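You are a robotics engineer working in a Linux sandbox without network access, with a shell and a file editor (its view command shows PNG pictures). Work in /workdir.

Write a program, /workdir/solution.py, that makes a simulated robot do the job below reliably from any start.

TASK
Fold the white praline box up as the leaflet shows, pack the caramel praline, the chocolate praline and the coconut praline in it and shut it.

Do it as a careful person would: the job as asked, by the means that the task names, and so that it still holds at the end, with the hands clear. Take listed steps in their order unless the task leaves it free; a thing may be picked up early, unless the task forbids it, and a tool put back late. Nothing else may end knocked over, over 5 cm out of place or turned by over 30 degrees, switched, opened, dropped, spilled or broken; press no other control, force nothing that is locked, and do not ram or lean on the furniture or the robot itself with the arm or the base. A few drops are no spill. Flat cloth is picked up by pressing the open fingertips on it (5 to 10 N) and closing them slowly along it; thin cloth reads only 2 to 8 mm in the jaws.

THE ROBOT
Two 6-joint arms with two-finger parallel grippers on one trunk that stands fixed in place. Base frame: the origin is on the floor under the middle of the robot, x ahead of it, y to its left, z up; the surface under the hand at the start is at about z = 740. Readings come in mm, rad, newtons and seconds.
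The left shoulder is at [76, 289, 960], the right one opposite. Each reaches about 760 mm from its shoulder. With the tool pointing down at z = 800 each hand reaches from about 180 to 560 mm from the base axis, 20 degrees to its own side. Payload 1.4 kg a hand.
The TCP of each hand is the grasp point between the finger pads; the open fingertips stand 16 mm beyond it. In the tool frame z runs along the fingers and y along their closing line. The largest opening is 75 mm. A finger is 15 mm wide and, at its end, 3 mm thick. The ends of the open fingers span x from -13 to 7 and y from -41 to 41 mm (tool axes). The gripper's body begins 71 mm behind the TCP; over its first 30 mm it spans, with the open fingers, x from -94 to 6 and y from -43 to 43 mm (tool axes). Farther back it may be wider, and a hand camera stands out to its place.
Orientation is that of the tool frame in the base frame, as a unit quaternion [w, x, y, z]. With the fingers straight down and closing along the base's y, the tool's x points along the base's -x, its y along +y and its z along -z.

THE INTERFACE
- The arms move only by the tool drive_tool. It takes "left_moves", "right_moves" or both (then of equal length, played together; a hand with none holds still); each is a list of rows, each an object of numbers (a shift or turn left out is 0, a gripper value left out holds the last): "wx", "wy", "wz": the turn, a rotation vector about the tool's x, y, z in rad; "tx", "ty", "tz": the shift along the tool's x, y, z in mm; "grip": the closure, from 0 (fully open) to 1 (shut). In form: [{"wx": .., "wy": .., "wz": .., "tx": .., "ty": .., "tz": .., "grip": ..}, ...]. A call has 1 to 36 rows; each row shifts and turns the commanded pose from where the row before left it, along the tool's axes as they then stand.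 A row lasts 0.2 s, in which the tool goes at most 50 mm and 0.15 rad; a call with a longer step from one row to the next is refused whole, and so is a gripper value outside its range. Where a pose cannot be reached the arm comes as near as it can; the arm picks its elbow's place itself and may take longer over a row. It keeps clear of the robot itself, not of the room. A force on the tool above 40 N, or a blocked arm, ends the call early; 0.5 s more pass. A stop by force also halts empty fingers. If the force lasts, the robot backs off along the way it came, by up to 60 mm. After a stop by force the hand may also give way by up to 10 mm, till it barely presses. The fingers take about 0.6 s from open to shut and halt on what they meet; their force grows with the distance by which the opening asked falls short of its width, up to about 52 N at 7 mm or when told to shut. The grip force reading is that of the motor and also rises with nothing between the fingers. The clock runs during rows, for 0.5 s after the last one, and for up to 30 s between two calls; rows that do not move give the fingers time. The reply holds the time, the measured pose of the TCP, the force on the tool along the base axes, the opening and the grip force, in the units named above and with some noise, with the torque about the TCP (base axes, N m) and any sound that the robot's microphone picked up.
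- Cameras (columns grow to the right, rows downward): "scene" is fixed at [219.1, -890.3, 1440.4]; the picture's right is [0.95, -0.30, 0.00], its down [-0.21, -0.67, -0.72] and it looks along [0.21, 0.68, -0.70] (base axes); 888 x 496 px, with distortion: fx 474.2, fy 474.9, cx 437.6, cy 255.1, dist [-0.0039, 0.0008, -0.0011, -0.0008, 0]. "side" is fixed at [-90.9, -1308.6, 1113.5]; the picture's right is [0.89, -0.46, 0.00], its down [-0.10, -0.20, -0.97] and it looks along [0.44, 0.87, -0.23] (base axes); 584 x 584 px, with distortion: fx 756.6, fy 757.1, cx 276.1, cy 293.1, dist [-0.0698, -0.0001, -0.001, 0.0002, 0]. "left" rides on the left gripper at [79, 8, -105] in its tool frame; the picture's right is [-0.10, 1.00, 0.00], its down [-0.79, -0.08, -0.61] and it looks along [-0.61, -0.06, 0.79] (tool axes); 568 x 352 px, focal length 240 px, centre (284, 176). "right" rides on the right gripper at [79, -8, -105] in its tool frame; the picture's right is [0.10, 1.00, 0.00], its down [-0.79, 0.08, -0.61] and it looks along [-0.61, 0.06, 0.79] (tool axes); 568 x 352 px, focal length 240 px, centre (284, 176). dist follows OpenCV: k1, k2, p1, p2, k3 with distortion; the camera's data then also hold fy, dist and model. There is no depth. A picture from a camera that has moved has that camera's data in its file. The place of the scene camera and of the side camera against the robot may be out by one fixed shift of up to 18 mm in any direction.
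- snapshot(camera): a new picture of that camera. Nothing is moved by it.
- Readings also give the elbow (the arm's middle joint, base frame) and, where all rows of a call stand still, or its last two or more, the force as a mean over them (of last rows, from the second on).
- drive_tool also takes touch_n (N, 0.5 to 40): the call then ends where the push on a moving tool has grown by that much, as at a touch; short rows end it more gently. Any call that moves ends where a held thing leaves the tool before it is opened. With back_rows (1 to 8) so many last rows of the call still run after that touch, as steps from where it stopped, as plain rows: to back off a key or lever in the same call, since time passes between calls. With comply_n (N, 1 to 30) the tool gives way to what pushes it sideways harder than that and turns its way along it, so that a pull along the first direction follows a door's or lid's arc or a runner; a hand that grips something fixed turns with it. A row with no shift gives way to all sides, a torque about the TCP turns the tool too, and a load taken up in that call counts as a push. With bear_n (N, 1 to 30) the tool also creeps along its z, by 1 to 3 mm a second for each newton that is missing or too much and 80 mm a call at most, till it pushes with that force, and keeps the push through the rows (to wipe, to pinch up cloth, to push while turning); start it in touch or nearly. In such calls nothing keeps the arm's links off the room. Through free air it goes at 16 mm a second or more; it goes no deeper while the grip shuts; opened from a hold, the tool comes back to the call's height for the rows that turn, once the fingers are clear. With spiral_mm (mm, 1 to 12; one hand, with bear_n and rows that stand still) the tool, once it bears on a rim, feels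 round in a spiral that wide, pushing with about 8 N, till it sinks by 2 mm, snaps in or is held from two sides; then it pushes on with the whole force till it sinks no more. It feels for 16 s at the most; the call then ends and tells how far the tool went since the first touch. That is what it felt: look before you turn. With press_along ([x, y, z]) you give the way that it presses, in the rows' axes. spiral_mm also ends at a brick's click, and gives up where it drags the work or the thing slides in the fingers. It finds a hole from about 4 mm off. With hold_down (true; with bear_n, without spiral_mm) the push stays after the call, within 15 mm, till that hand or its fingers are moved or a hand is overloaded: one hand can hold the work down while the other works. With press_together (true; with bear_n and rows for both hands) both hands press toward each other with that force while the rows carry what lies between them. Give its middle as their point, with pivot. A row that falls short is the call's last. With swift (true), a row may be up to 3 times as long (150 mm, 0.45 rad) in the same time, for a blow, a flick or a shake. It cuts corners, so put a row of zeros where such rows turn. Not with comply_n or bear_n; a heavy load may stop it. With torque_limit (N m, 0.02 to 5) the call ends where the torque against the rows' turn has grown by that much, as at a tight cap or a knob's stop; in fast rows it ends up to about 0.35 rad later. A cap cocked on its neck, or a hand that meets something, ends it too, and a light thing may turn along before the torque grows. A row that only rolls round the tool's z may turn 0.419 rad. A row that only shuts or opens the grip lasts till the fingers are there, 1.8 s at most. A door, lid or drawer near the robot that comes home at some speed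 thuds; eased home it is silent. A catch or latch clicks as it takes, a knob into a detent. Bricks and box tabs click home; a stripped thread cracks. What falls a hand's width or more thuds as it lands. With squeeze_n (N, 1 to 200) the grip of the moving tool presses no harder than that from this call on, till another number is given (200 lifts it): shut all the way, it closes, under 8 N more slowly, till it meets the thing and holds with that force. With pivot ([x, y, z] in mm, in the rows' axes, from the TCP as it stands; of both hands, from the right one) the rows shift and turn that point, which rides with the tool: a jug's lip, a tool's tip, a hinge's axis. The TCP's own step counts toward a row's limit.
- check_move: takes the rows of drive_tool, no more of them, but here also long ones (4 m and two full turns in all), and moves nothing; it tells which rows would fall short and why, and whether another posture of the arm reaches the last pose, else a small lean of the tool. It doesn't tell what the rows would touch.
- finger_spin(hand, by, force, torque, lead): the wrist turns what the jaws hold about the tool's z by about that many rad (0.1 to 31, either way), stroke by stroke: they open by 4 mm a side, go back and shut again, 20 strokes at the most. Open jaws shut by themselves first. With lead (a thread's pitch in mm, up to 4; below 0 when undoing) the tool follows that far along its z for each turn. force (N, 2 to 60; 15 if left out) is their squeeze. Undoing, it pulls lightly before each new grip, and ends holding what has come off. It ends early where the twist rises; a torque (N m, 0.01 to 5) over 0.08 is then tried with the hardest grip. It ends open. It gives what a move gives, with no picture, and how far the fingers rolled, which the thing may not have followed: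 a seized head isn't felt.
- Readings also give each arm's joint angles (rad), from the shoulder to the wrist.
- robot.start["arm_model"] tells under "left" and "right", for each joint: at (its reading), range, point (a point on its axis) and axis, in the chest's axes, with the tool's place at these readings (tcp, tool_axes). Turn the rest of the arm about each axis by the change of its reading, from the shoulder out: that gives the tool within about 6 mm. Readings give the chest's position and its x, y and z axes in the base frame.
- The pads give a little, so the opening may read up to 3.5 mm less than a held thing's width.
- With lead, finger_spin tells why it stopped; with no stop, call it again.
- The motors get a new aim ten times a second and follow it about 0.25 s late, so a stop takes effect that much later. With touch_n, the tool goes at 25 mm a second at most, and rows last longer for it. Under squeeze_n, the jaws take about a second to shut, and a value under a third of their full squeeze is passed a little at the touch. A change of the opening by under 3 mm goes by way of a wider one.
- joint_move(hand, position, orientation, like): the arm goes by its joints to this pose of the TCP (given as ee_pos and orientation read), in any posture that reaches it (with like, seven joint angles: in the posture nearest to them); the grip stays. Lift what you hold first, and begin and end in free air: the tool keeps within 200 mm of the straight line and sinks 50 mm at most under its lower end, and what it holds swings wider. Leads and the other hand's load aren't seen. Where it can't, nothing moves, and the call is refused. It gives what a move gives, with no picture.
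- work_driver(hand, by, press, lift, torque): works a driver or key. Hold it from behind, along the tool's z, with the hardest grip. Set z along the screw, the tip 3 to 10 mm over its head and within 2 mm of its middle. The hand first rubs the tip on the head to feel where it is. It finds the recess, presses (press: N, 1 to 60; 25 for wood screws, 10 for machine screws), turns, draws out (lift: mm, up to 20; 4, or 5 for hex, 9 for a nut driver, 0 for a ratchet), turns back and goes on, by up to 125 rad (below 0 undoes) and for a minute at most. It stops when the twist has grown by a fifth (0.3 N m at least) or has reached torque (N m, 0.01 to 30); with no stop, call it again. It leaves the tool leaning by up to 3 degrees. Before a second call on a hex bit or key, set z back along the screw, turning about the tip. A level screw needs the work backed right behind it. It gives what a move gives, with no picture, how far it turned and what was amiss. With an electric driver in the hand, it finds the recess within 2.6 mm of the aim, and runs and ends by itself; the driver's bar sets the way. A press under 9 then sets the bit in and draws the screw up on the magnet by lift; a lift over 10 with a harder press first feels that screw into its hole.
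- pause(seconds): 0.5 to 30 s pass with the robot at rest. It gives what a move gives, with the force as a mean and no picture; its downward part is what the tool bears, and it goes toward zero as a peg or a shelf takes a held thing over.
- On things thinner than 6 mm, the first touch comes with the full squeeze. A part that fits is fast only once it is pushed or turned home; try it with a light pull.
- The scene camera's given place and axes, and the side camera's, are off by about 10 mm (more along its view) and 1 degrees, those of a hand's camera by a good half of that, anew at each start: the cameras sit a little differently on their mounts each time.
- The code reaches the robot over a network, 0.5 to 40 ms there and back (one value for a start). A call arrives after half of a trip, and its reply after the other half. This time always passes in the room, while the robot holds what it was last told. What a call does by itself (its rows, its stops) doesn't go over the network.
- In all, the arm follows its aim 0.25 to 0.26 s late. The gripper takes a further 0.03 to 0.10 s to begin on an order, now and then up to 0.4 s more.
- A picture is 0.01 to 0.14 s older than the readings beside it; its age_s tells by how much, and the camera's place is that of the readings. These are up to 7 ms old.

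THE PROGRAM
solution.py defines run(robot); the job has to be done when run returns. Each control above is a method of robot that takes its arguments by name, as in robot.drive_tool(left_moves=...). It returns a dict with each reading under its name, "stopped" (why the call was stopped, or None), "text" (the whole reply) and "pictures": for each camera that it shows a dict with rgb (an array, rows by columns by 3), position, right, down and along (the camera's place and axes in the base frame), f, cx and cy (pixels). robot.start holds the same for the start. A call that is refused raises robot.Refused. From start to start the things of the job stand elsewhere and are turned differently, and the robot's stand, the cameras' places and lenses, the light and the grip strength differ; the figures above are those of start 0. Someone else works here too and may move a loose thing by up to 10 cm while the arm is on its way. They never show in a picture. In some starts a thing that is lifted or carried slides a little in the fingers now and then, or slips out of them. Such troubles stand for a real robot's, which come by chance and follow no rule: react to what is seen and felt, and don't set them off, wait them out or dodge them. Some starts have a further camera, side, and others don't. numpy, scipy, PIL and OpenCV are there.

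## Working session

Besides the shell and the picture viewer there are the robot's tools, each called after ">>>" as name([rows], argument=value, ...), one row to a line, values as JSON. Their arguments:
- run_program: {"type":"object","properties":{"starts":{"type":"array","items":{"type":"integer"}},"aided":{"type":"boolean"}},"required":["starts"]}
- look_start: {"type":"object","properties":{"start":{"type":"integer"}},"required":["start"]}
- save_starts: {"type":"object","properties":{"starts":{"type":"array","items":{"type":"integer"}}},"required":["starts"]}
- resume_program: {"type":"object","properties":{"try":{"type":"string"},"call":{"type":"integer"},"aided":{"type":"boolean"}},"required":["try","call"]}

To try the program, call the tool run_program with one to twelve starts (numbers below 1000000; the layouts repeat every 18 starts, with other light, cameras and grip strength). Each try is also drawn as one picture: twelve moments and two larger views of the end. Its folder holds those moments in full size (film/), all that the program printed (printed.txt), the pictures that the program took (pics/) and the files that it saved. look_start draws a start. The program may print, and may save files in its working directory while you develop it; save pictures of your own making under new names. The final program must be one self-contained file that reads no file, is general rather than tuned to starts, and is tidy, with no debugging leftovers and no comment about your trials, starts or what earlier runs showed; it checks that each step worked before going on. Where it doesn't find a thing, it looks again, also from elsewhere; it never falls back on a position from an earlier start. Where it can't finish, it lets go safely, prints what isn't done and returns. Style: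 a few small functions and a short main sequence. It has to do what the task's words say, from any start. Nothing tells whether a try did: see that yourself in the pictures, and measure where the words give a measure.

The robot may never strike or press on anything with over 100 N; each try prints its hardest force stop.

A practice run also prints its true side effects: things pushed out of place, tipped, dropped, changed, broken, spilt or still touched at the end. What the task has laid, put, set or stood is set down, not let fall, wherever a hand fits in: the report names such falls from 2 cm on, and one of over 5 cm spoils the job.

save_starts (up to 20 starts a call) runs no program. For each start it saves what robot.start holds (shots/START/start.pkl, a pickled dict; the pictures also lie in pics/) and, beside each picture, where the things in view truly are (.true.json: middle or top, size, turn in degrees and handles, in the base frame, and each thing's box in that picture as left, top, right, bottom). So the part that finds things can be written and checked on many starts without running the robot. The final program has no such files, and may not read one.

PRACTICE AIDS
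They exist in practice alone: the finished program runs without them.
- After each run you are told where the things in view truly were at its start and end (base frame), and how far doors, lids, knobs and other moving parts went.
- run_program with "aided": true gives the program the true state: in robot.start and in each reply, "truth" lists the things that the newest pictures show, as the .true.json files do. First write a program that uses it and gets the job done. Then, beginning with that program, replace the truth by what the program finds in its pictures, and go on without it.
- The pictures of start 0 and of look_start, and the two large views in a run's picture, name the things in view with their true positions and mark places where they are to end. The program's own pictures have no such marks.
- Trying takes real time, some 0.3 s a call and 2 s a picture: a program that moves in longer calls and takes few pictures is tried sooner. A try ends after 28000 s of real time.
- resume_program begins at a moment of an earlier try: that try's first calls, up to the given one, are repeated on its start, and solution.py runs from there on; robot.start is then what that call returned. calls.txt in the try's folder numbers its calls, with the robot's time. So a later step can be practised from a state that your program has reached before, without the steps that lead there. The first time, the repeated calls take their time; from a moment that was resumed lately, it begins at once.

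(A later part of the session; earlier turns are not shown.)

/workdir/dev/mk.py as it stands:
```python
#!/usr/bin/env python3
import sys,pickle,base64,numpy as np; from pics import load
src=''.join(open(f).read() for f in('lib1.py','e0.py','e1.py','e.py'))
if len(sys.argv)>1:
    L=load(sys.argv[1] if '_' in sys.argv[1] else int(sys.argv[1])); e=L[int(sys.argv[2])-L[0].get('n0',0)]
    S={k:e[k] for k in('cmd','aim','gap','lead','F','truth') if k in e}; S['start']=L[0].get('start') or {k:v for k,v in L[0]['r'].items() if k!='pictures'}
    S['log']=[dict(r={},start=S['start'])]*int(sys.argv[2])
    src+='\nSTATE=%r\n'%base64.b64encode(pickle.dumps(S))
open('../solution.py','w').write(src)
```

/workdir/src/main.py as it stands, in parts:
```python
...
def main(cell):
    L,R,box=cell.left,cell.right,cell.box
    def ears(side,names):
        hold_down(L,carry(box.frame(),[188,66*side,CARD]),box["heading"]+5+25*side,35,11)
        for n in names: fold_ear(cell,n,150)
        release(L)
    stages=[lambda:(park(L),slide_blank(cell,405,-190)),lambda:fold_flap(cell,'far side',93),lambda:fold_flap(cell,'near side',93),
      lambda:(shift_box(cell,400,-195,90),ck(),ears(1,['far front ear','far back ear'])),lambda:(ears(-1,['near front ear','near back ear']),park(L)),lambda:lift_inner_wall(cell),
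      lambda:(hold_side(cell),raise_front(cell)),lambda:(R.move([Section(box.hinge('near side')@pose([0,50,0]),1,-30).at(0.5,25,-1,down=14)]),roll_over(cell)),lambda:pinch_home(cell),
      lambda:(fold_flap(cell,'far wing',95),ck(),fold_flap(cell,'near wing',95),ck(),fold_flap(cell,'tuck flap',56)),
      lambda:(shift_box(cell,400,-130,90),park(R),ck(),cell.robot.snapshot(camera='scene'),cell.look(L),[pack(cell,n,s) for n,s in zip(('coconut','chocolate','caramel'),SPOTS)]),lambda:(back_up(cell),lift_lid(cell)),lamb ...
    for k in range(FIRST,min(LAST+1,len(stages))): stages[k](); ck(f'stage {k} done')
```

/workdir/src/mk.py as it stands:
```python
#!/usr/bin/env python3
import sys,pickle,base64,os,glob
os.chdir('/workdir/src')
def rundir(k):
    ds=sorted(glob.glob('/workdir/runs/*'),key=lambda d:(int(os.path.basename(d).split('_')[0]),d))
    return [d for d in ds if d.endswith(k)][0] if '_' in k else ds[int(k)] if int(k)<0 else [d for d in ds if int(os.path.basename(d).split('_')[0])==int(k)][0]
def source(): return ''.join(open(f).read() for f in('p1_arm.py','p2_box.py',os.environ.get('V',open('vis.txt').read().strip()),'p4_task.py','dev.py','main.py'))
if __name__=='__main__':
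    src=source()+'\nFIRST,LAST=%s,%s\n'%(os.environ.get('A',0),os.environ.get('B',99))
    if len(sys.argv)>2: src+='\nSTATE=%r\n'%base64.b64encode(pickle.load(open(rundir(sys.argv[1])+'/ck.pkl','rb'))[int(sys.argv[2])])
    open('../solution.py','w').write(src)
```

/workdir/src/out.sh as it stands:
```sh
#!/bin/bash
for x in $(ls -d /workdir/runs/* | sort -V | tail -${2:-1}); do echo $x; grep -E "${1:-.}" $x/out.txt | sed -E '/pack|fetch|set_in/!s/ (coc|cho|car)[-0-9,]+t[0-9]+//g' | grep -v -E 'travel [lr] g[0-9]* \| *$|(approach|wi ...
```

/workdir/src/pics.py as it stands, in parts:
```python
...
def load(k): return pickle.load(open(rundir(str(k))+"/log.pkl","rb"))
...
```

```bash
cd /workdir/src && grep prise ../runs/059_start13/out.txt | cut -c1-70 | sed 's/fold_flap.//'; sed -i "s/lambda:swing_lid(cell)/lambda:(cell.robot.snapshot(camera='scene'),cell.look(R),swing_lid(cell))/" main.py && A=12 B=13 ./mk.py 59 376 && python3 fake.py | tail -3
```

```text
244 prise/approach r e 1,2,-2 F 0,0,4 g62 | 
245 prise r e 4,5,0 F -1,-3,22 g46 | 396,-195
246 prise/shut r e 3,5,1 F -2,-1,20 g41/11 | NW1
247 prise r e 2,1,-2 F 2,3,17 g39/10 | NW46
248 prise r e 1,-1,-1 F -3,-5,-2 g55 | 396,-196 h86 NW16
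251 prise/approach r e 0,3,-2 F 2,3,3 g59 | 
252 prise r e 3,4,0 F 0,-3,22 g43 | 395,-196
253 prise/shut r e 3,5,1 F -2,-2,21 g39/12 | 
254 prise r e 1,-2,-2 F 0,-1,15 g37/15 | NW64
255 prise r e 2,0,-1 F -4,-5,-2 g53 | NW31
287 prise/approach r e 0,2,-1 F -1,1,4 g61 | 
288 prise r e -1,4,-2 F 1,0,21 g45 | 395,-194 TF1
289 prise/shut r e -3,5,-2 F 2,1,21 g40/11 | 
290 prise r e 0,5,0 F 5,3,19 g35/16 | FG91 TF47
291 prise r e 1,1,0 F 6,9,0 g55 | 396,-194 TF15
294 prise/approach r e 0,1,-1 F 0,0,2 g59 | 
295 prise r e -1,1,-1 F 0,-2,22 g43 | 396,-193 TF16
296 prise/shut r e -3,2,-2 F 2,2,21 g39/12 | 
297 prise r e 1,1,0 F 4,4,21 g35/13 | FG88 TF63
298 prise r e 0,-1,0 F 4,7,0 g53 | 391,-192 h87 TF31
== ck 402 stage 13 done t=49 cpu 1
== ck 402 end t=49 cpu 1
clearance {2: (54, 383, array([  0., -25.,   0.]), array([ 0., 25.,  0.]))}
```

>>> resume_program(try="059_start13", call=376, aided=true)

```text
start 13: the program ran to its end; ended at 804 s after 26 calls; force stops 0; side effects: treat box flap is still touched; picture: runs/060_start13/film.png
truly, at the start (base frame, mm): white praline box middle [404.0, -51.0, 741.0], turned 179.0 degrees; caramel praline middle [478.0, 294.0, 758.0], turned -86.0 degrees; white praline box inside top [404.0, -53.0, 743.0], turned 179.0 degrees; chocolate praline middle [398.0, 289.0, 758.0], turned -46.0 degrees; coconut praline middle [318.0, 283.0, 758.0], turned -6.0 degrees; white praline box right side middle [283.0, -50.0, 741.0], turned to 0.0 degrees (shut 90.0, open 0.0); praline board middle [398.0, 289.0, 745.0], turned 94.0 degrees; white praline box right front ear middle [284.0, 78.0, 741.0], turned to -0.0 degrees (shut 90.0, open 0.0); white praline box right back ear middle [281.0, -176.0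, 741.0], turned to 0.0 degrees (shut 90.0, open 0.0); white praline box inner wall middle [406.0, 132.0, 741.0], turned to 0.0 degrees (shut 90.0, open 0.0); white praline box front wall middle [405.0, 76.0, 741.0], turned to -0.0 degrees (shut 90.0, open 0.0); white praline box wall top middle [406.0, 104.0, 741.0], turned to -0.0 degrees (shut 90.0, open 0.0); white praline box back wall middle [403.0, -178.0, 741.0], turned to -0.0 degrees (shut 90.0, open 0.0); white praline box left side middle [526.0, -52.0, 741.0], turned to 0.0 degrees (shut 90.0, open 0.0); white praline box right lid wing middle [290.0, -301.0, 741.0], turned to 0.0 degrees (shut 90.0, open 0.0); white praline box left front ear middle [527.0, 75.0, 741.0], turned to -0.0 degrees (shut 90.0, open 0.0)
truly, at the end (base frame, mm): white praline box middle [414.0, -250.0, 744.0], turned -177.0 degrees; caramel praline middle [372.0, -205.0, 755.0], turned -89.0 degrees; white praline box inside top [415.0, -252.0, 745.0], turned -177.0 degrees; chocolate praline middle [446.0, -206.0, 753.0], turned -87.0 degrees; coconut praline middle [378.0, -284.0, 755.0], turned -54.0 degrees; white praline box lid flap middle [418.0, -247.0, 903.0], turned to -84.6 degrees (shut 90.0, open 0.0); white praline box lid middle [421.0, -315.0, 829.0], turned to 109.9 degrees (shut 90.0, open 0.0); white praline box right lid wing middle [331.0, -306.0, 817.0], turned to 100.5 degrees (shut 90.0, open 0.0); white praline box left lid wing middle [508.0, -295.0, 813.0], turned to 100.1 degrees (shut 90.0, open 0.0); white praline box wall top middle [410.0, -152.0, 795.0], turned to 75.3 degrees (shut 90.0, open 0.0); white praline box right side middle [318.0, -256.0, 772.0], turned to 88.4 degrees (shut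 90.0, open 0.0); white praline box right back ear middle [328.0, -326.0, 772.0], turned to 167.4 degrees (shut 90.0, open 0.0); white praline box inner wall middle [409.0, -156.0, 771.0], turned to 103.7 degrees (shut 90.0, open 0.0); white praline box left side middle [512.0, -244.0, 767.0], turned to 88.4 degrees (shut 90.0, open 0.0); white praline box front wall middle [409.0, -148.0, 769.0], turned to 89.7 degrees (shut 90.0, open 0.0); white praline box left back ear middle [510.0, -315.0, 767.0], turned to 167.7 degrees (shut 90.0, open 0.0)
truly, parts that move: white praline box right side turns from 90 (shut) to 0 (open) degrees: 0 at the start, 0 to 89.3 on the way, 88.4 at the end; white praline box right front ear turns from 90 (shut) to 0 (open) degrees: -0 at the start, -0 to 89.6 on the way, 89.6 at the end; white praline box right back ear turns from 90 (shut) to 0 (open) degrees: 0 at the start, 0 to 172 on the way, 167.4 at the end; white praline box inner wall turns from 90 (shut) to 0 (open) degrees: 0 at the start, 0 to 103.7 on the way, 103.7 at the end; white praline box front wall turns from 90 (shut) to 0 (open) degrees: -0 at the start, -0 to 89.7 on the way, 89.7 at the end; white praline box wall top turns from 90 (shut) to 0 (open) degrees: -0 at the start, -0 to 91 on the way, 75.3 at the end; white praline box back wall turns from 90 (shut) to 0 (open) degrees: -0 at the start, -0.1 to 51.5 on the way, 0 at the end; white praline box left side turns from 90 (shut) to 0 (open) degrees: 0 at the start, 0 to 89.8 on the way, 88.4 at the end
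```

```bash
cd /workdir/src && ./out.sh; ./pics.py -1 3 440 378-420
```

```text
/workdir/runs/060_start13
379 swing_lid r e -11,-5,35 F 3,7,15 g2 | 406,-153 h91 LID0 TF65
380 swing_lid r e -8,-14,6 F -4,-7,5 g2 | 421,-120 h92 NB93 LID97 TF-35
== ck 380  t=762 cpu 1
381 swing_lid r e 10,-9,22 F 0,0,10 g2 | 420,-140 h95 FS89 NB172 LID127 NW114 FG114 TF-116
== ck 381 stage 12 done t=766 cpu 1
382 tuck_in l e 1,1,-1 F 9,11,-2 g42 | IW89 TF-117
383 tuck_in l e 1,-1,-2 F 7,6,0 g42 | WT90
385 tuck_in r e 27,-15,64 F -7,6,27 g2 | 426,-236 h93 NS88 FS88 FW90 WT81 IW98 NW118 FG118 TF-123
386 tuck_in r e 30,-21,63 F -6,0,18 g2 | 431,-221 WT78 IW101 NW120 FG120
== ck 386  t=774 cpu 1
388 tuck_in l e -10,4,6 F -1,0,0 g32 | WT75 IW104 LID125 NW122 FG122 TF-124
390 tuck_in l e -10,5,7 F 0,-1,4 g32 | NW123 FG123
392 tuck_in l e 1,-1,0 F 4,6,-1 g64 | 432,-221 LID124
393 tuck_in l e 16,6,-24 F -1,-2,2 g64 | NW124 FG124
394 pause 5.0 | LID122 NW126 FG126 TF-125
396 tuck_in l e 9,6,-19 F -1,-3,-2 g64 | 
398 tuck_in r e 36,-18,50 F 7,1,10 g2 | 429,-246 h94 NW125 FG125 TF-124
399 tuck_in/withdraw r e 1,-8,4 F 3,3,-3 g2 | 414,-252 t2 NB168 FB168 LID110 NW101 FG100 TF-85
400 pause 10.0 | 414,-251 h93 t1 NB167 NW100
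== ck 402 stage 13 done t=804 cpu 1
== ck 402 end t=804 cpu 1
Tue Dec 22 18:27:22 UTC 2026
```

View /workdir/view/a.png

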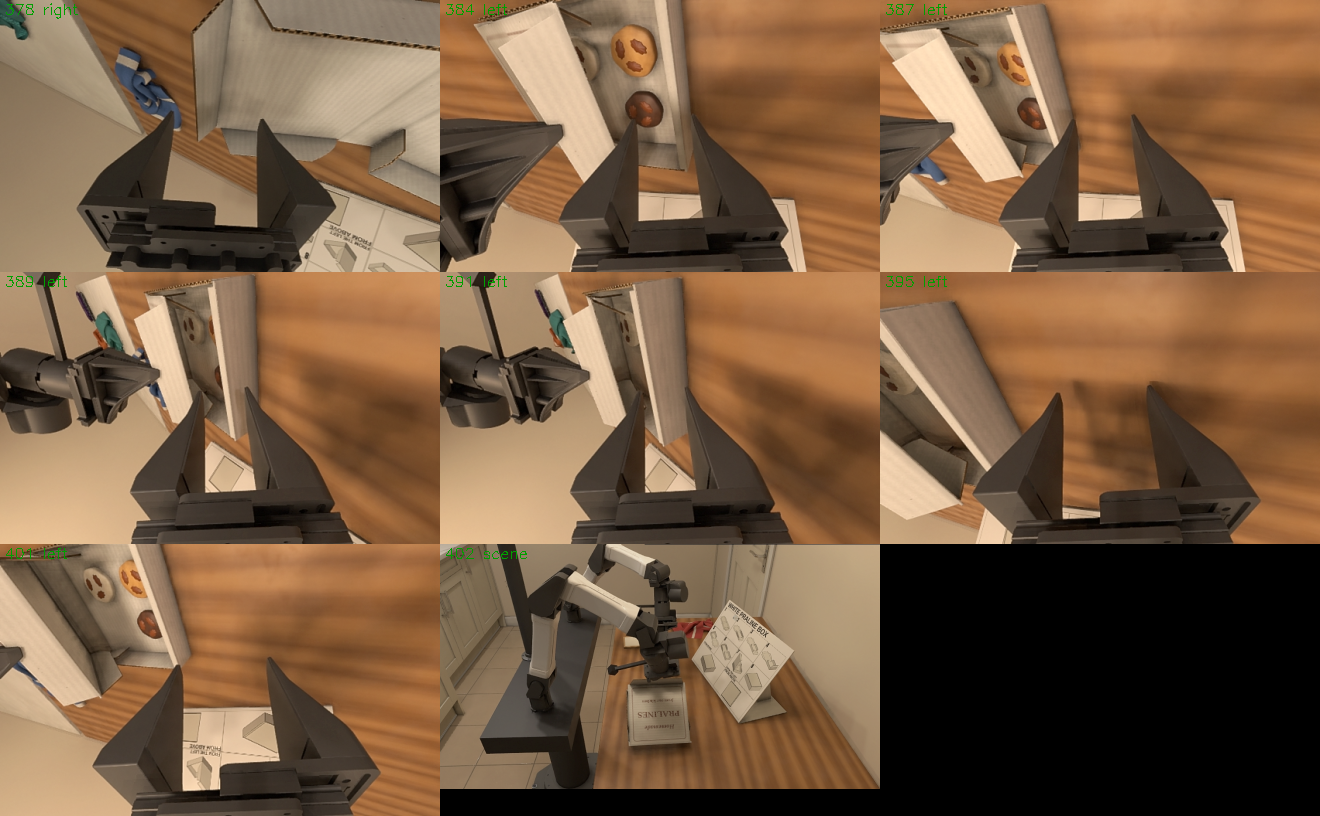

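```bash
cd /workdir/src && python3 - <<'E'
import pickle
L=pickle.load(open('../runs/060_start13/log.pkl','rb'))
for t in L[2]['r']['truth']:
    if t['name'].endswith(('lid','box')): print(t['name'],t['centre'],t.get('now'))
E
sed -i "s/cell.robot.snapshot(camera='scene'),cell.look(R),swing_lid/TRUE.update({'back wall':17}),cell.look(R),swing_lid/" main.py && A=12 B=13 ./mk.py 59 376 && python3 fake.py | tail -3
```

```text
white praline box [402.0, -124.0, 741.0] None
white praline box lid [402.0, -362.0, 795.0] 5.4
== ck 401 stage 13 done t=48 cpu 1
== ck 401 end t=48 cpu 1
clearance {2: (54, 382, array([  0., -25.,   0.]), array([ 0., 25.,  0.]))}
```

>>> resume_program(try="059_start13", call=376, aided=true)

```text
start 13: the program ran to its end; ended at 803 s after 25 calls; force stops 0; side effects: none; picture: runs/061_start13/film.png
truly, at the start (base frame, mm): white praline box middle [404.0, -51.0, 741.0], turned 179.0 degrees; caramel praline middle [478.0, 294.0, 758.0], turned -86.0 degrees; white praline box inside top [404.0, -53.0, 743.0], turned 179.0 degrees; chocolate praline middle [398.0, 289.0, 758.0], turned -46.0 degrees; coconut praline middle [318.0, 283.0, 758.0], turned -6.0 degrees; white praline box right side middle [283.0, -50.0, 741.0], turned to 0.0 degrees (shut 90.0, open 0.0); praline board middle [398.0, 289.0, 745.0], turned 94.0 degrees; white praline box right front ear middle [284.0, 78.0, 741.0], turned to -0.0 degrees (shut 90.0, open 0.0); white praline box right back ear middle [281.0, -176.0, 741.0], turned to 0.0 degrees (shut 90.0, open 0.0); white praline box inner wall middle [406.0, 132.0, 741.0], turned to 0.0 degrees (shut 90.0, open 0.0); white praline box front wall middle [405.0, 76.0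, 741.0], turned to -0.0 degrees (shut 90.0, open 0.0); white praline box wall top middle [406.0, 104.0, 741.0], turned to -0.0 degrees (shut 90.0, open 0.0); white praline box back wall middle [403.0, -178.0, 741.0], turned to -0.0 degrees (shut 90.0, open 0.0); white praline box left side middle [526.0, -52.0, 741.0], turned to 0.0 degrees (shut 90.0, open 0.0); white praline box right lid wing middle [290.0, -301.0, 741.0], turned to 0.0 degrees (shut 90.0, open 0.0); white praline box left front ear middle [527.0, 75.0, 741.0], turned to -0.0 degrees (shut 90.0, open 0.0)
truly, at the end (base frame, mm): white praline box middle [402.0, -93.0, 741.0], turned -180.0 degrees; caramel praline middle [360.0, -51.0, 751.0], turned -91.0 degrees; white praline box inside top [402.0, -95.0, 743.0], turned -180.0 degrees; chocolate praline middle [435.0, -54.0, 751.0], turned -90.0 degrees; coconut praline middle [363.0, -127.0, 751.0], turned -57.0 degrees; white praline box lid flap middle [402.0, -4.0, 802.0], turned to 90.9 degrees (shut 90.0, open 0.0); white praline box wall top middle [402.0, 5.0, 792.0], turned to 90.6 degrees (shut 90.0, open 0.0); white praline box lid middle [402.0, -102.0, 807.0], turned to 84.0 degrees (shut 90.0, open 0.0); white praline box inner wall middle [402.0, 1.0, 767.0], turned to 88.6 degrees (shut 90.0, open 0.0); white praline box front wall middle [402.0, 9.0, 767.0], turned to 89.4 degrees (shut 90.0, open 0.0); white praline box back wall middle [403.0, -196.0, 767.0], turned to 86.7 degrees (shut 90.0, open 0.0); white praline box right lid wing middle [312.0, -96.0, 788.0], turned to 94.8 degrees (shut 90.0, open 0.0); white praline box left lid wing middle [495.0, -96.0, 788.0], turned to 88.1 degrees (shut 90.0, open 0.0);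 white praline box right back ear middle [334.0, -192.0, 767.0], turned to 89.4 degrees (shut 90.0, open 0.0); white praline box left back ear middle [471.0, -192.0, 767.0], turned to 89.4 degrees (shut 90.0, open 0.0); white praline box right side middle [305.0, -94.0, 767.0], turned to 89.2 degrees (shut 90.0, open 0.0)
truly, parts that move: white praline box right side turns from 90 (shut) to 0 (open) degrees: 0 at the start, 0 to 89.3 on the way, 89.2 at the end; white praline box right front ear turns from 90 (shut) to 0 (open) degrees: -0 at the start, -0 to -0 on the way, -0 at the end; white praline box right back ear turns from 90 (shut) to 0 (open) degrees: 0 at the start, 0 to 90 on the way, 89.4 at the end; white praline box inner wall turns from 90 (shut) to 0 (open) degrees: 0 at the start, 0 to 88.6 on the way, 88.6 at the end; white praline box front wall turns from 90 (shut) to 0 (open) degrees: -0 at the start, -0 to 89.4 on the way, 89.4 at the end; white praline box wall top turns from 90 (shut) to 0 (open) degrees: -0 at the start, -0 to 91 on the way, 90.6 at the end; white praline box back wall turns from 90 (shut) to 0 (open) degrees: -0 at the start, -0 to 90.5 on the way, 86.7 at the end; white praline box left side turns from 90 (shut) to 0 (open) degrees: 0 at the start, 0 to 89.6 on the way, 89.6 at the end
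```

```bash
cd /workdir/src && ./out.sh; ./pics.py -1 3 440 378-420
```

```text
/workdir/runs/061_start13
377 snaps  | BW17
378 swing_lid r e 2,0,-1 F 0,-1,3 g0 | 
379 swing_lid r e -3,1,-4 F -3,-6,0 g0 | BW74 LID18
== ck 379  t=761 cpu 1
380 swing_lid r e 4,-1,5 F 0,0,4 g0 | IW89 BW90 LID66
== ck 380 stage 12 done t=764 cpu 1
381 tuck_in l e 0,1,-1 F 6,7,-2 g42 | NB90 FB90
382 tuck_in l e 1,0,0 F 3,2,2 g42 | LID72
384 tuck_in r e -1,1,-3 F -1,-1,4 g0 | 
385 tuck_in r e 1,4,-3 F -3,-4,-3 g0 |
== ck 385  t=773 cpu 1
387 tuck_in l e -3,1,7 F 2,0,2 g32 | NB89 FB89 BW86 LID76 TF97
389 tuck_in l e -3,1,5 F 1,-1,3 g32 | WT90 BW87 LID83 NW95 TF96
391 tuck_in l e -7,-2,8 F 3,4,3 g65 | 403,-98 h89 WT91 LID84 TF91
392 tuck_in l e -13,-3,22 F 3,3,15 g64 | 
393 pause 5.0 | TF92
395 tuck_in l e -13,-5,23 F 3,5,9 g64 | 
396 tuck_in/withdraw l e -1,2,-2 F 1,0,-4 g65 | 402,-94 h90 TF91
397 tuck_in r e -1,0,0 F 1,0,-3 g0 | 
== ck 401 stage 13 done t=803 cpu 1
== ck 401 end t=803 cpu 1
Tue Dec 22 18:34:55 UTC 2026
```

View /workdir/view/a.png

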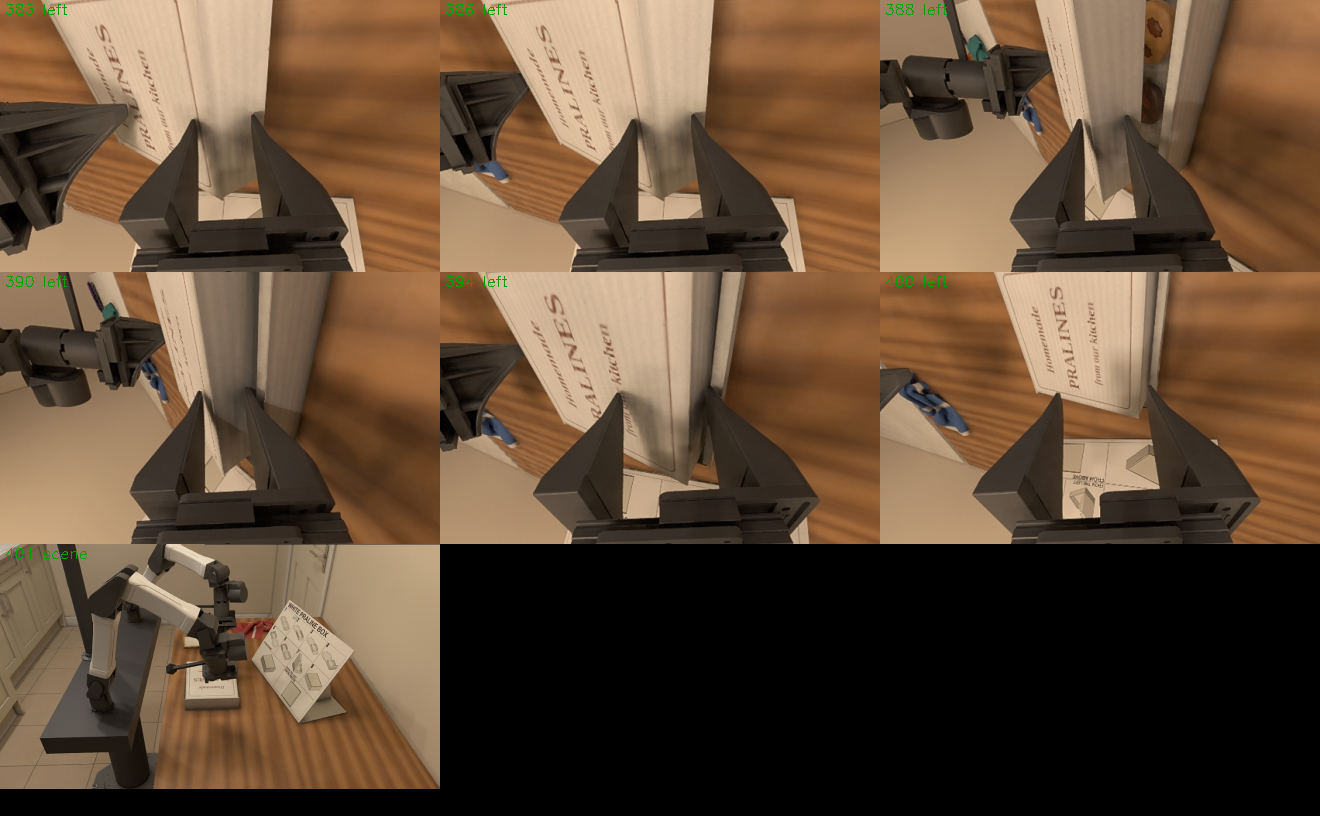

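```bash
cd /workdir/dev && cat vis0.py cal5.py; python3 - <<'E'
import pickle,numpy as np,cv2
D=pickle.load(open('cal.pkl','rb')); print(type(D),list(D)[:3] if isinstance(D,dict) else len(D))
for k,v in D.items(): print(k,type(v),len(v),[type(x) for x in v][:3], list(v[0].keys()) if isinstance(v[0],dict) else '')
E
ls /workdir/runs | head -8; ls /workdir/runs/002*
```

```text
from lib0 import *
from scipy.optimize import least_squares
from scipy.ndimage import map_coordinates, gaussian_filter1d
HALF=np.array([(207,0),(207,35),(209.5,37),(209.5,68),(207,70),(207,90),(155,93.5),(155,98.5),(160.4,98.5),(160.4,134),(141,144.4),(100,144.4),(100,146.2),(-96.7,146.2),(-96.7,144.4),(-133.4,144.4),(-153.3,134.4),(-153.3,98.5),(-155,92),(-160.5,103.5),(-171,115),(-184.5,125),(-200.6,133.8),(-319.3,133.8),(-334.8,92),(-342.5,92),(-342.5,87),(-383.4,75.7),(-383.4,0)])
def outline(HALF=HALF,step=4):
    P=[];T=[];I=[]
    for s in(1,-1):
        for i,(a,b) in enumerate(zip(HALF[:-1],HALF[1:])):
            d=np.linalg.norm(b-a)
            if d<9: continue
            for t in np.linspace(3/d,1-3/d,int(d/step)): P.append([*((a+(b-a)*t)*[1,s]),3]); T.append([*((b-a)/d*[s,1]),0]); I.append((i,t))
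    P=np.array(P);T=np.array(T); return P,T,np.cross(T,[0,0,1]),np.array(I)
def campose(p): return pose(p['position'],Rot.from_matrix(np.array([p['right'],p['down'],p['along']]).T).as_matrix())
def project(c,C,P):
    d=(P-C[:3,3])@C[:3,:3]; z=np.maximum(d[...,2],1); x=d[...,0]/z; y=d[...,1]/z
    if 'dist' in c:
        k1,k2,p1,p2,k3=c['dist']; r=np.minimum(x*x+y*y,3); s=1+k1*r+k2*r*r+k3*r**3
        x,y=x*s+2*p1*x*y+p2*(r+2*x*x), y*s+p1*(r+2*y*y)+2*p2*x*y
    return np.stack([c['f']*x+c['cx']-.5,c.get('fy',c['f'])*y+c['cy']-.5],-1)
def sample(im,uv):
    uv=np.clip(uv,-9,9999).astype(np.float32); return cv2.remap(im,uv[...,0],uv[...,1],cv2.INTER_LINEAR,borderValue=0)
def edges(c,C,P,T,N,reach):
    im=c['rgb'].astype(np.float32)
    uv=project(c,C,P); t=project(c,C,P+T)-uv; n=t[:,::-1]*[1,-1]; n/=np.linalg.norm(n,axis=1)[:,None]+1e-9
    n*=np.sign(((project(c,C,P+N)-uv)*n).sum(1))[:,None]
    s=np.arange(-reach-3,reach+3.1,.5); v=sample(im,uv[:,None]+s[None,:,None]*n[:,None])
    ratio=v[...,2]/(v[...,0]+1); card=(ratio>.55)&(v[...,0]>85); wood=(ratio<.52)&(v[...,0]>40)
    gr=-np.gradient(v[...,2],axis=1)
    ok=np.roll(card,4,1)&np.roll(wood,-4,1); ok[:,:6]=ok[:,-6:]=False
    sc=ok*gr/(1+(s/reach)**2); k=sc.argmax(1); good=sc.max(1)>2
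    idx=np.clip(k[:,None]+np.arange(-3,4),0,len(s)-1); w=np.maximum(np.take_along_axis(gr,idx,1),0)**2+1e-9
    off=(w*s[idx]).sum(1)/w.sum(1)
    return good,uv+off[:,None]*n,n
def dT(x): return pose(x[:3],rv(np.array(x[3:6])/300))
def fitcam(c,C0,O):
    P,T,N=O[:3]; x=np.zeros(6)
    for reach in (30,15,8,4,3):
        g,uv,n=edges(c,C0@dT(x),P,T,N,reach)
        f=lambda x:np.r_[((project(c,C0@dT(x),P[g])-uv[g])*n[g]).sum(1),x/40*reach/4]
        r=least_squares(f,x,loss='cauchy',f_scale=reach/5); x=r.x
    return C0@dT(x),(g,uv,n),r.fun[:-6],np.sqrt(np.diag(np.linalg.inv(r.jac.T@r.jac)))
from cal2 import *
def apex(im):
    v=im.astype(np.float32).sum(2); out=[]
    for x0 in(190,315):
        w=v[120:185,x0:x0+65]; lo,hi=np.percentile(w,8),np.percentile(w[:25],50)
        a=np.clip((hi*.85-w)/(hi*.85-lo*1.6),0,1); rows=a.sum(1); k=np.where(rows<.7)[0].max()+1
        c=np.cumsum(rows[k-1:]); t=k-1+np.interp(25,np.r_[0,c],np.arange(len(c)+1))
        wt=a[k-1:k+12]*np.clip(t-np.arange(k-1,k+12),0,1)[:,None]
        out.append([x0+(wt.sum(0)*np.arange(65)).sum()/wt.sum(),120+(wt.sum(1)*np.arange(k-1,k+12)).sum()/wt.sum()])
    return np.array(out)
CAL={}
for run,(B,st,out) in D.items():
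    for h in('right','left'):
        K=Kin(st,h); A=[o for o in out if o['h']==h]; O=A[:22]
        ap=apex(np.median([o['c']['rgb'] for o in O if o['r'][h+'_opening']>70],0))
        Q=np.array([np.array(o['r'][h+'_joint angles'])[J] for o in O]); G=[grav(K,q) for q in Q]
        S=np.tanh(np.diff(np.vstack([K.at,Q]),axis=0)/.03)
        M=[inv(read_pose(o['r'],h))@o['C0'] for q,o in zip(Q,O)]; P0=pose(K.pt[0]); M0=pose(np.mean([m[:3,3] for m in M],0),Rot.from_matrix([m[:3,:3] for m in M]).mean().as_matrix())
        mount=lambda x:M0@pose(x[:3],rv(np.radians(x[3:6])))
        C0=np.array([.1,.1,.1,.6,.6,.6])
        def model(x,i): 
            g=G[i]; return P0@pose(x[12:15],rv(np.radians(x[15:18])))@inv(P0)@K.fk(Q[i]+np.radians(x[6:12]+C0*(1+x[18:24])*g-np.array([.15,0,0,.03,.14,.05])*S[i]))@mount(x)
        def res(x,pri=True):
            r=[]
            for i,o in enumerate(O):
                E=inv(o['C'])@model(x,i); r.append(np.r_[(E@[0,0,140,1])[:3]-[0,0,140],np.degrees(logR(E[:3,:3]))*2]/(max(1,o['sd'].max()) if pri else 1))
            return np.r_[np.ravel(r),x[:3]/5*.3,x[3:6]/.6*.3,x[6:12]/3*.3,x[12:15]/15*.3,x[15:18]/1*.3,x[18:]/.5*.3] if pri else np.array(r)
        x=least_squares(res,np.zeros(24),loss='soft_l1',f_scale=.5).x; r=res(x,False)
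        print(run,h,'med',np.median(abs(r),0),'\n   ',' '.join(str(v) for v in x.reshape(-1,6)))
        t=least_squares(lambda p:(project(O[0]['c'],mount(x),np.array([[p[0],p[1]-39,p[2]],[p[0],p[1]+39,p[2]]]))-ap).ravel(),[3,0,14.])
        print('   apex',ap.ravel(),t.x,t.fun,M0[:3,3]); CAL[run[4:],h]=x.round(2).tolist()
        for o in A[22:]:
            q=np.array(o['r'][h+'_joint angles'])[J]
            Tm=P0@pose(x[12:15],rv(np.radians(x[15:18])))@inv(P0)@K.fk(q+np.radians(x[6:12]+C0*(1+x[18:24])*grav(K,q)))
            C=B@fitcam(o['c'],inv(B)@Tm@mount(x),outline())[0]
            print('      ',(C@inv(mount(x))@[0,0,16,1])[:3],(Tm@[0,0,16,1])[:3],o['r'][h+'_force'])
pickle.dump(CAL,open('calx.pkl','wb'))
<class 'dict'> ['012_start13', '012_start16']
012_start13 <class 'tuple'> 3 [<class 'numpy.ndarray'>, <class 'dict'>, <class 'list'>] 
012_start16 <class 'tuple'> 3 [<class 'numpy.ndarray'>, <class 'dict'>, <class 'list'>] 
002_start1
003_start13
004_start13
005_start13
006_start13
007_start13
008_start13
009_start13
calls.txt
film
film.png
pics
printed.txt
solution.py
```

```bash
cd /workdir/dev && python3 - <<'E'
import pickle,numpy as np,cv2
from scipy.spatial.transform import Rotation as Rot
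np.set_printoptions(precision=1,suppress=True,linewidth=160)
D=pickle.load(open('cal.pkl','rb'))
B,st,out=D['012_start16']; print(out[0].keys(),len(out)); ims=[]
for o in out:
    if o['h']=='right': ims.append(cv2.resize(o['c']['rgb'][...,::-1],(213,132),interpolation=cv2.INTER_AREA))
ims=ims[:24]
top=np.vstack([np.hstack(ims[k:k+6]) for k in range(0,24,6)])
T=[]
for k,(B,st,out) in D.items():
  for h in('right','left'):
    A=np.array([o['c']['rgb'] for o in out if o['h']==h][:10]); m=A.max(0)[125:190,190:380,::-1]
    T.append(cv2.resize(m,(639,219),interpolation=cv2.INTER_CUBIC))
cv2.imwrite('../view/a.png',np.vstack([top,np.hstack(T[:2]),np.hstack(T[2:])]))
E
grep -n "def main" -A32 /workdir/runs/012_start16/solution.py | cut -c1-220 | head -40; ls -la --time-style=full-iso /workdir/runs/012*/printed.txt /workdir/runs/012*/solution.py; tail -2 /workdir/runs/012_start16/calls.txt | cut -c1-100
```

```text
dict_keys(['i', 'h', 'c', 'C', 'C0', 'ed', 'r', 'cmd', 'res', 'sd']) 46
133:def main(g):
134-    B=g.B; rng=np.random.default_rng(1)
135-    def jgo(h,q,gap):
136-        K=g.kin[h]; q0=K.ik(g.aim[h],g.q(h))[0]; T0=g.aim[h]; T1=K.fk(q); way=[]
137-        for s in np.linspace(0,1,7)[1:]:
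138-            T=K.fk(q0+(q-q0)*s); way.append((T,gap,[0,0,0,0]))
139-        g.play({h:g.steps(h,way,35,0.1)})
140-    for h in('right','left'):
141-        o='left' if h=='right' else 'right'
142-        jgo(o,np.array([-0.3,0.1,1.4,1.4,1.57,0]),75)
143-        K=g.kin[h]; n=0
144-        while n<(22 if h=='right' else 12):
145-            p=[rng.uniform(-300,150),rng.uniform(-110,110),rng.uniform(50,220)]
146-            R=Rx(rng.uniform(-35,35))@Ry(rng.uniform(-35,35))@Rz(rng.uniform(0,360))@DOWN
147-            T=tipT(B,p,R); q,m=K.ik(T)
148-            if m<0.15 or (T@[80,0,-105,1])[0]<200 or (T@[-43,0,-200,1])[0]<230: continue
149-            c=inv(B)@T@[79,0,-105,1]; d=(inv(B)@T)[:3,:3]@[-.5,0,.87]; hit=c[:3]-d*c[2]/d[2]
150-            if d[2]>-.6 or not(-330<hit[0]<150 and abs(hit[1])<120): continue
151-            if min(K.fk(g.q(h)+(q-g.q(h))*s)[2,3] for s in(.3,.5,.7))<800: continue
152-            jgo(h,q,75 if n%4==3 else 0); g.snap(h); n+=1
153-        if h=='right':
154-            for p,R in (([-385,-125],Rz(190)@DOWN),([-50,-162],Rx(-30)@Rz(150)@DOWN),([-165,-150],Ry(-30)@Rz(90)@DOWN)):
155-                q,m=K.ik(tipT(B,[*p,90],R))
156-                if m<0.05: continue
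157-                jgo(h,q,0); g.go(h,tipT(B,[*p,15],R)); g.snap(h)
158-                for N in (3,12,24):
159-                    g.go(h,tipT(B,[*p,0],R),F=[0,0,-N],v=6); g.show('p',h,B); g.snap(h)
160-                g.go(h); g.go(h,tipT(B,[*p,100],R))
-rw-r--r-- 1 agent agent    0 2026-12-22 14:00:51.315203608 +0000 /workdir/runs/012_start13/printed.txt
-rw-r--r-- 1 agent agent 9229 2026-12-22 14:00:50.812868162 +0000 /workdir/runs/012_start13/solution.py
-rw-r--r-- 1 agent agent    0 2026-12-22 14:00:46.211343446 +0000 /workdir/runs/012_start16/printed.txt
-rw-r--r-- 1 agent agent 9229 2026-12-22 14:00:45.734116244 +0000 /workdir/runs/012_start16/solution.py
103 180.2 s drive_tool
104 180.2 s snapshot
```

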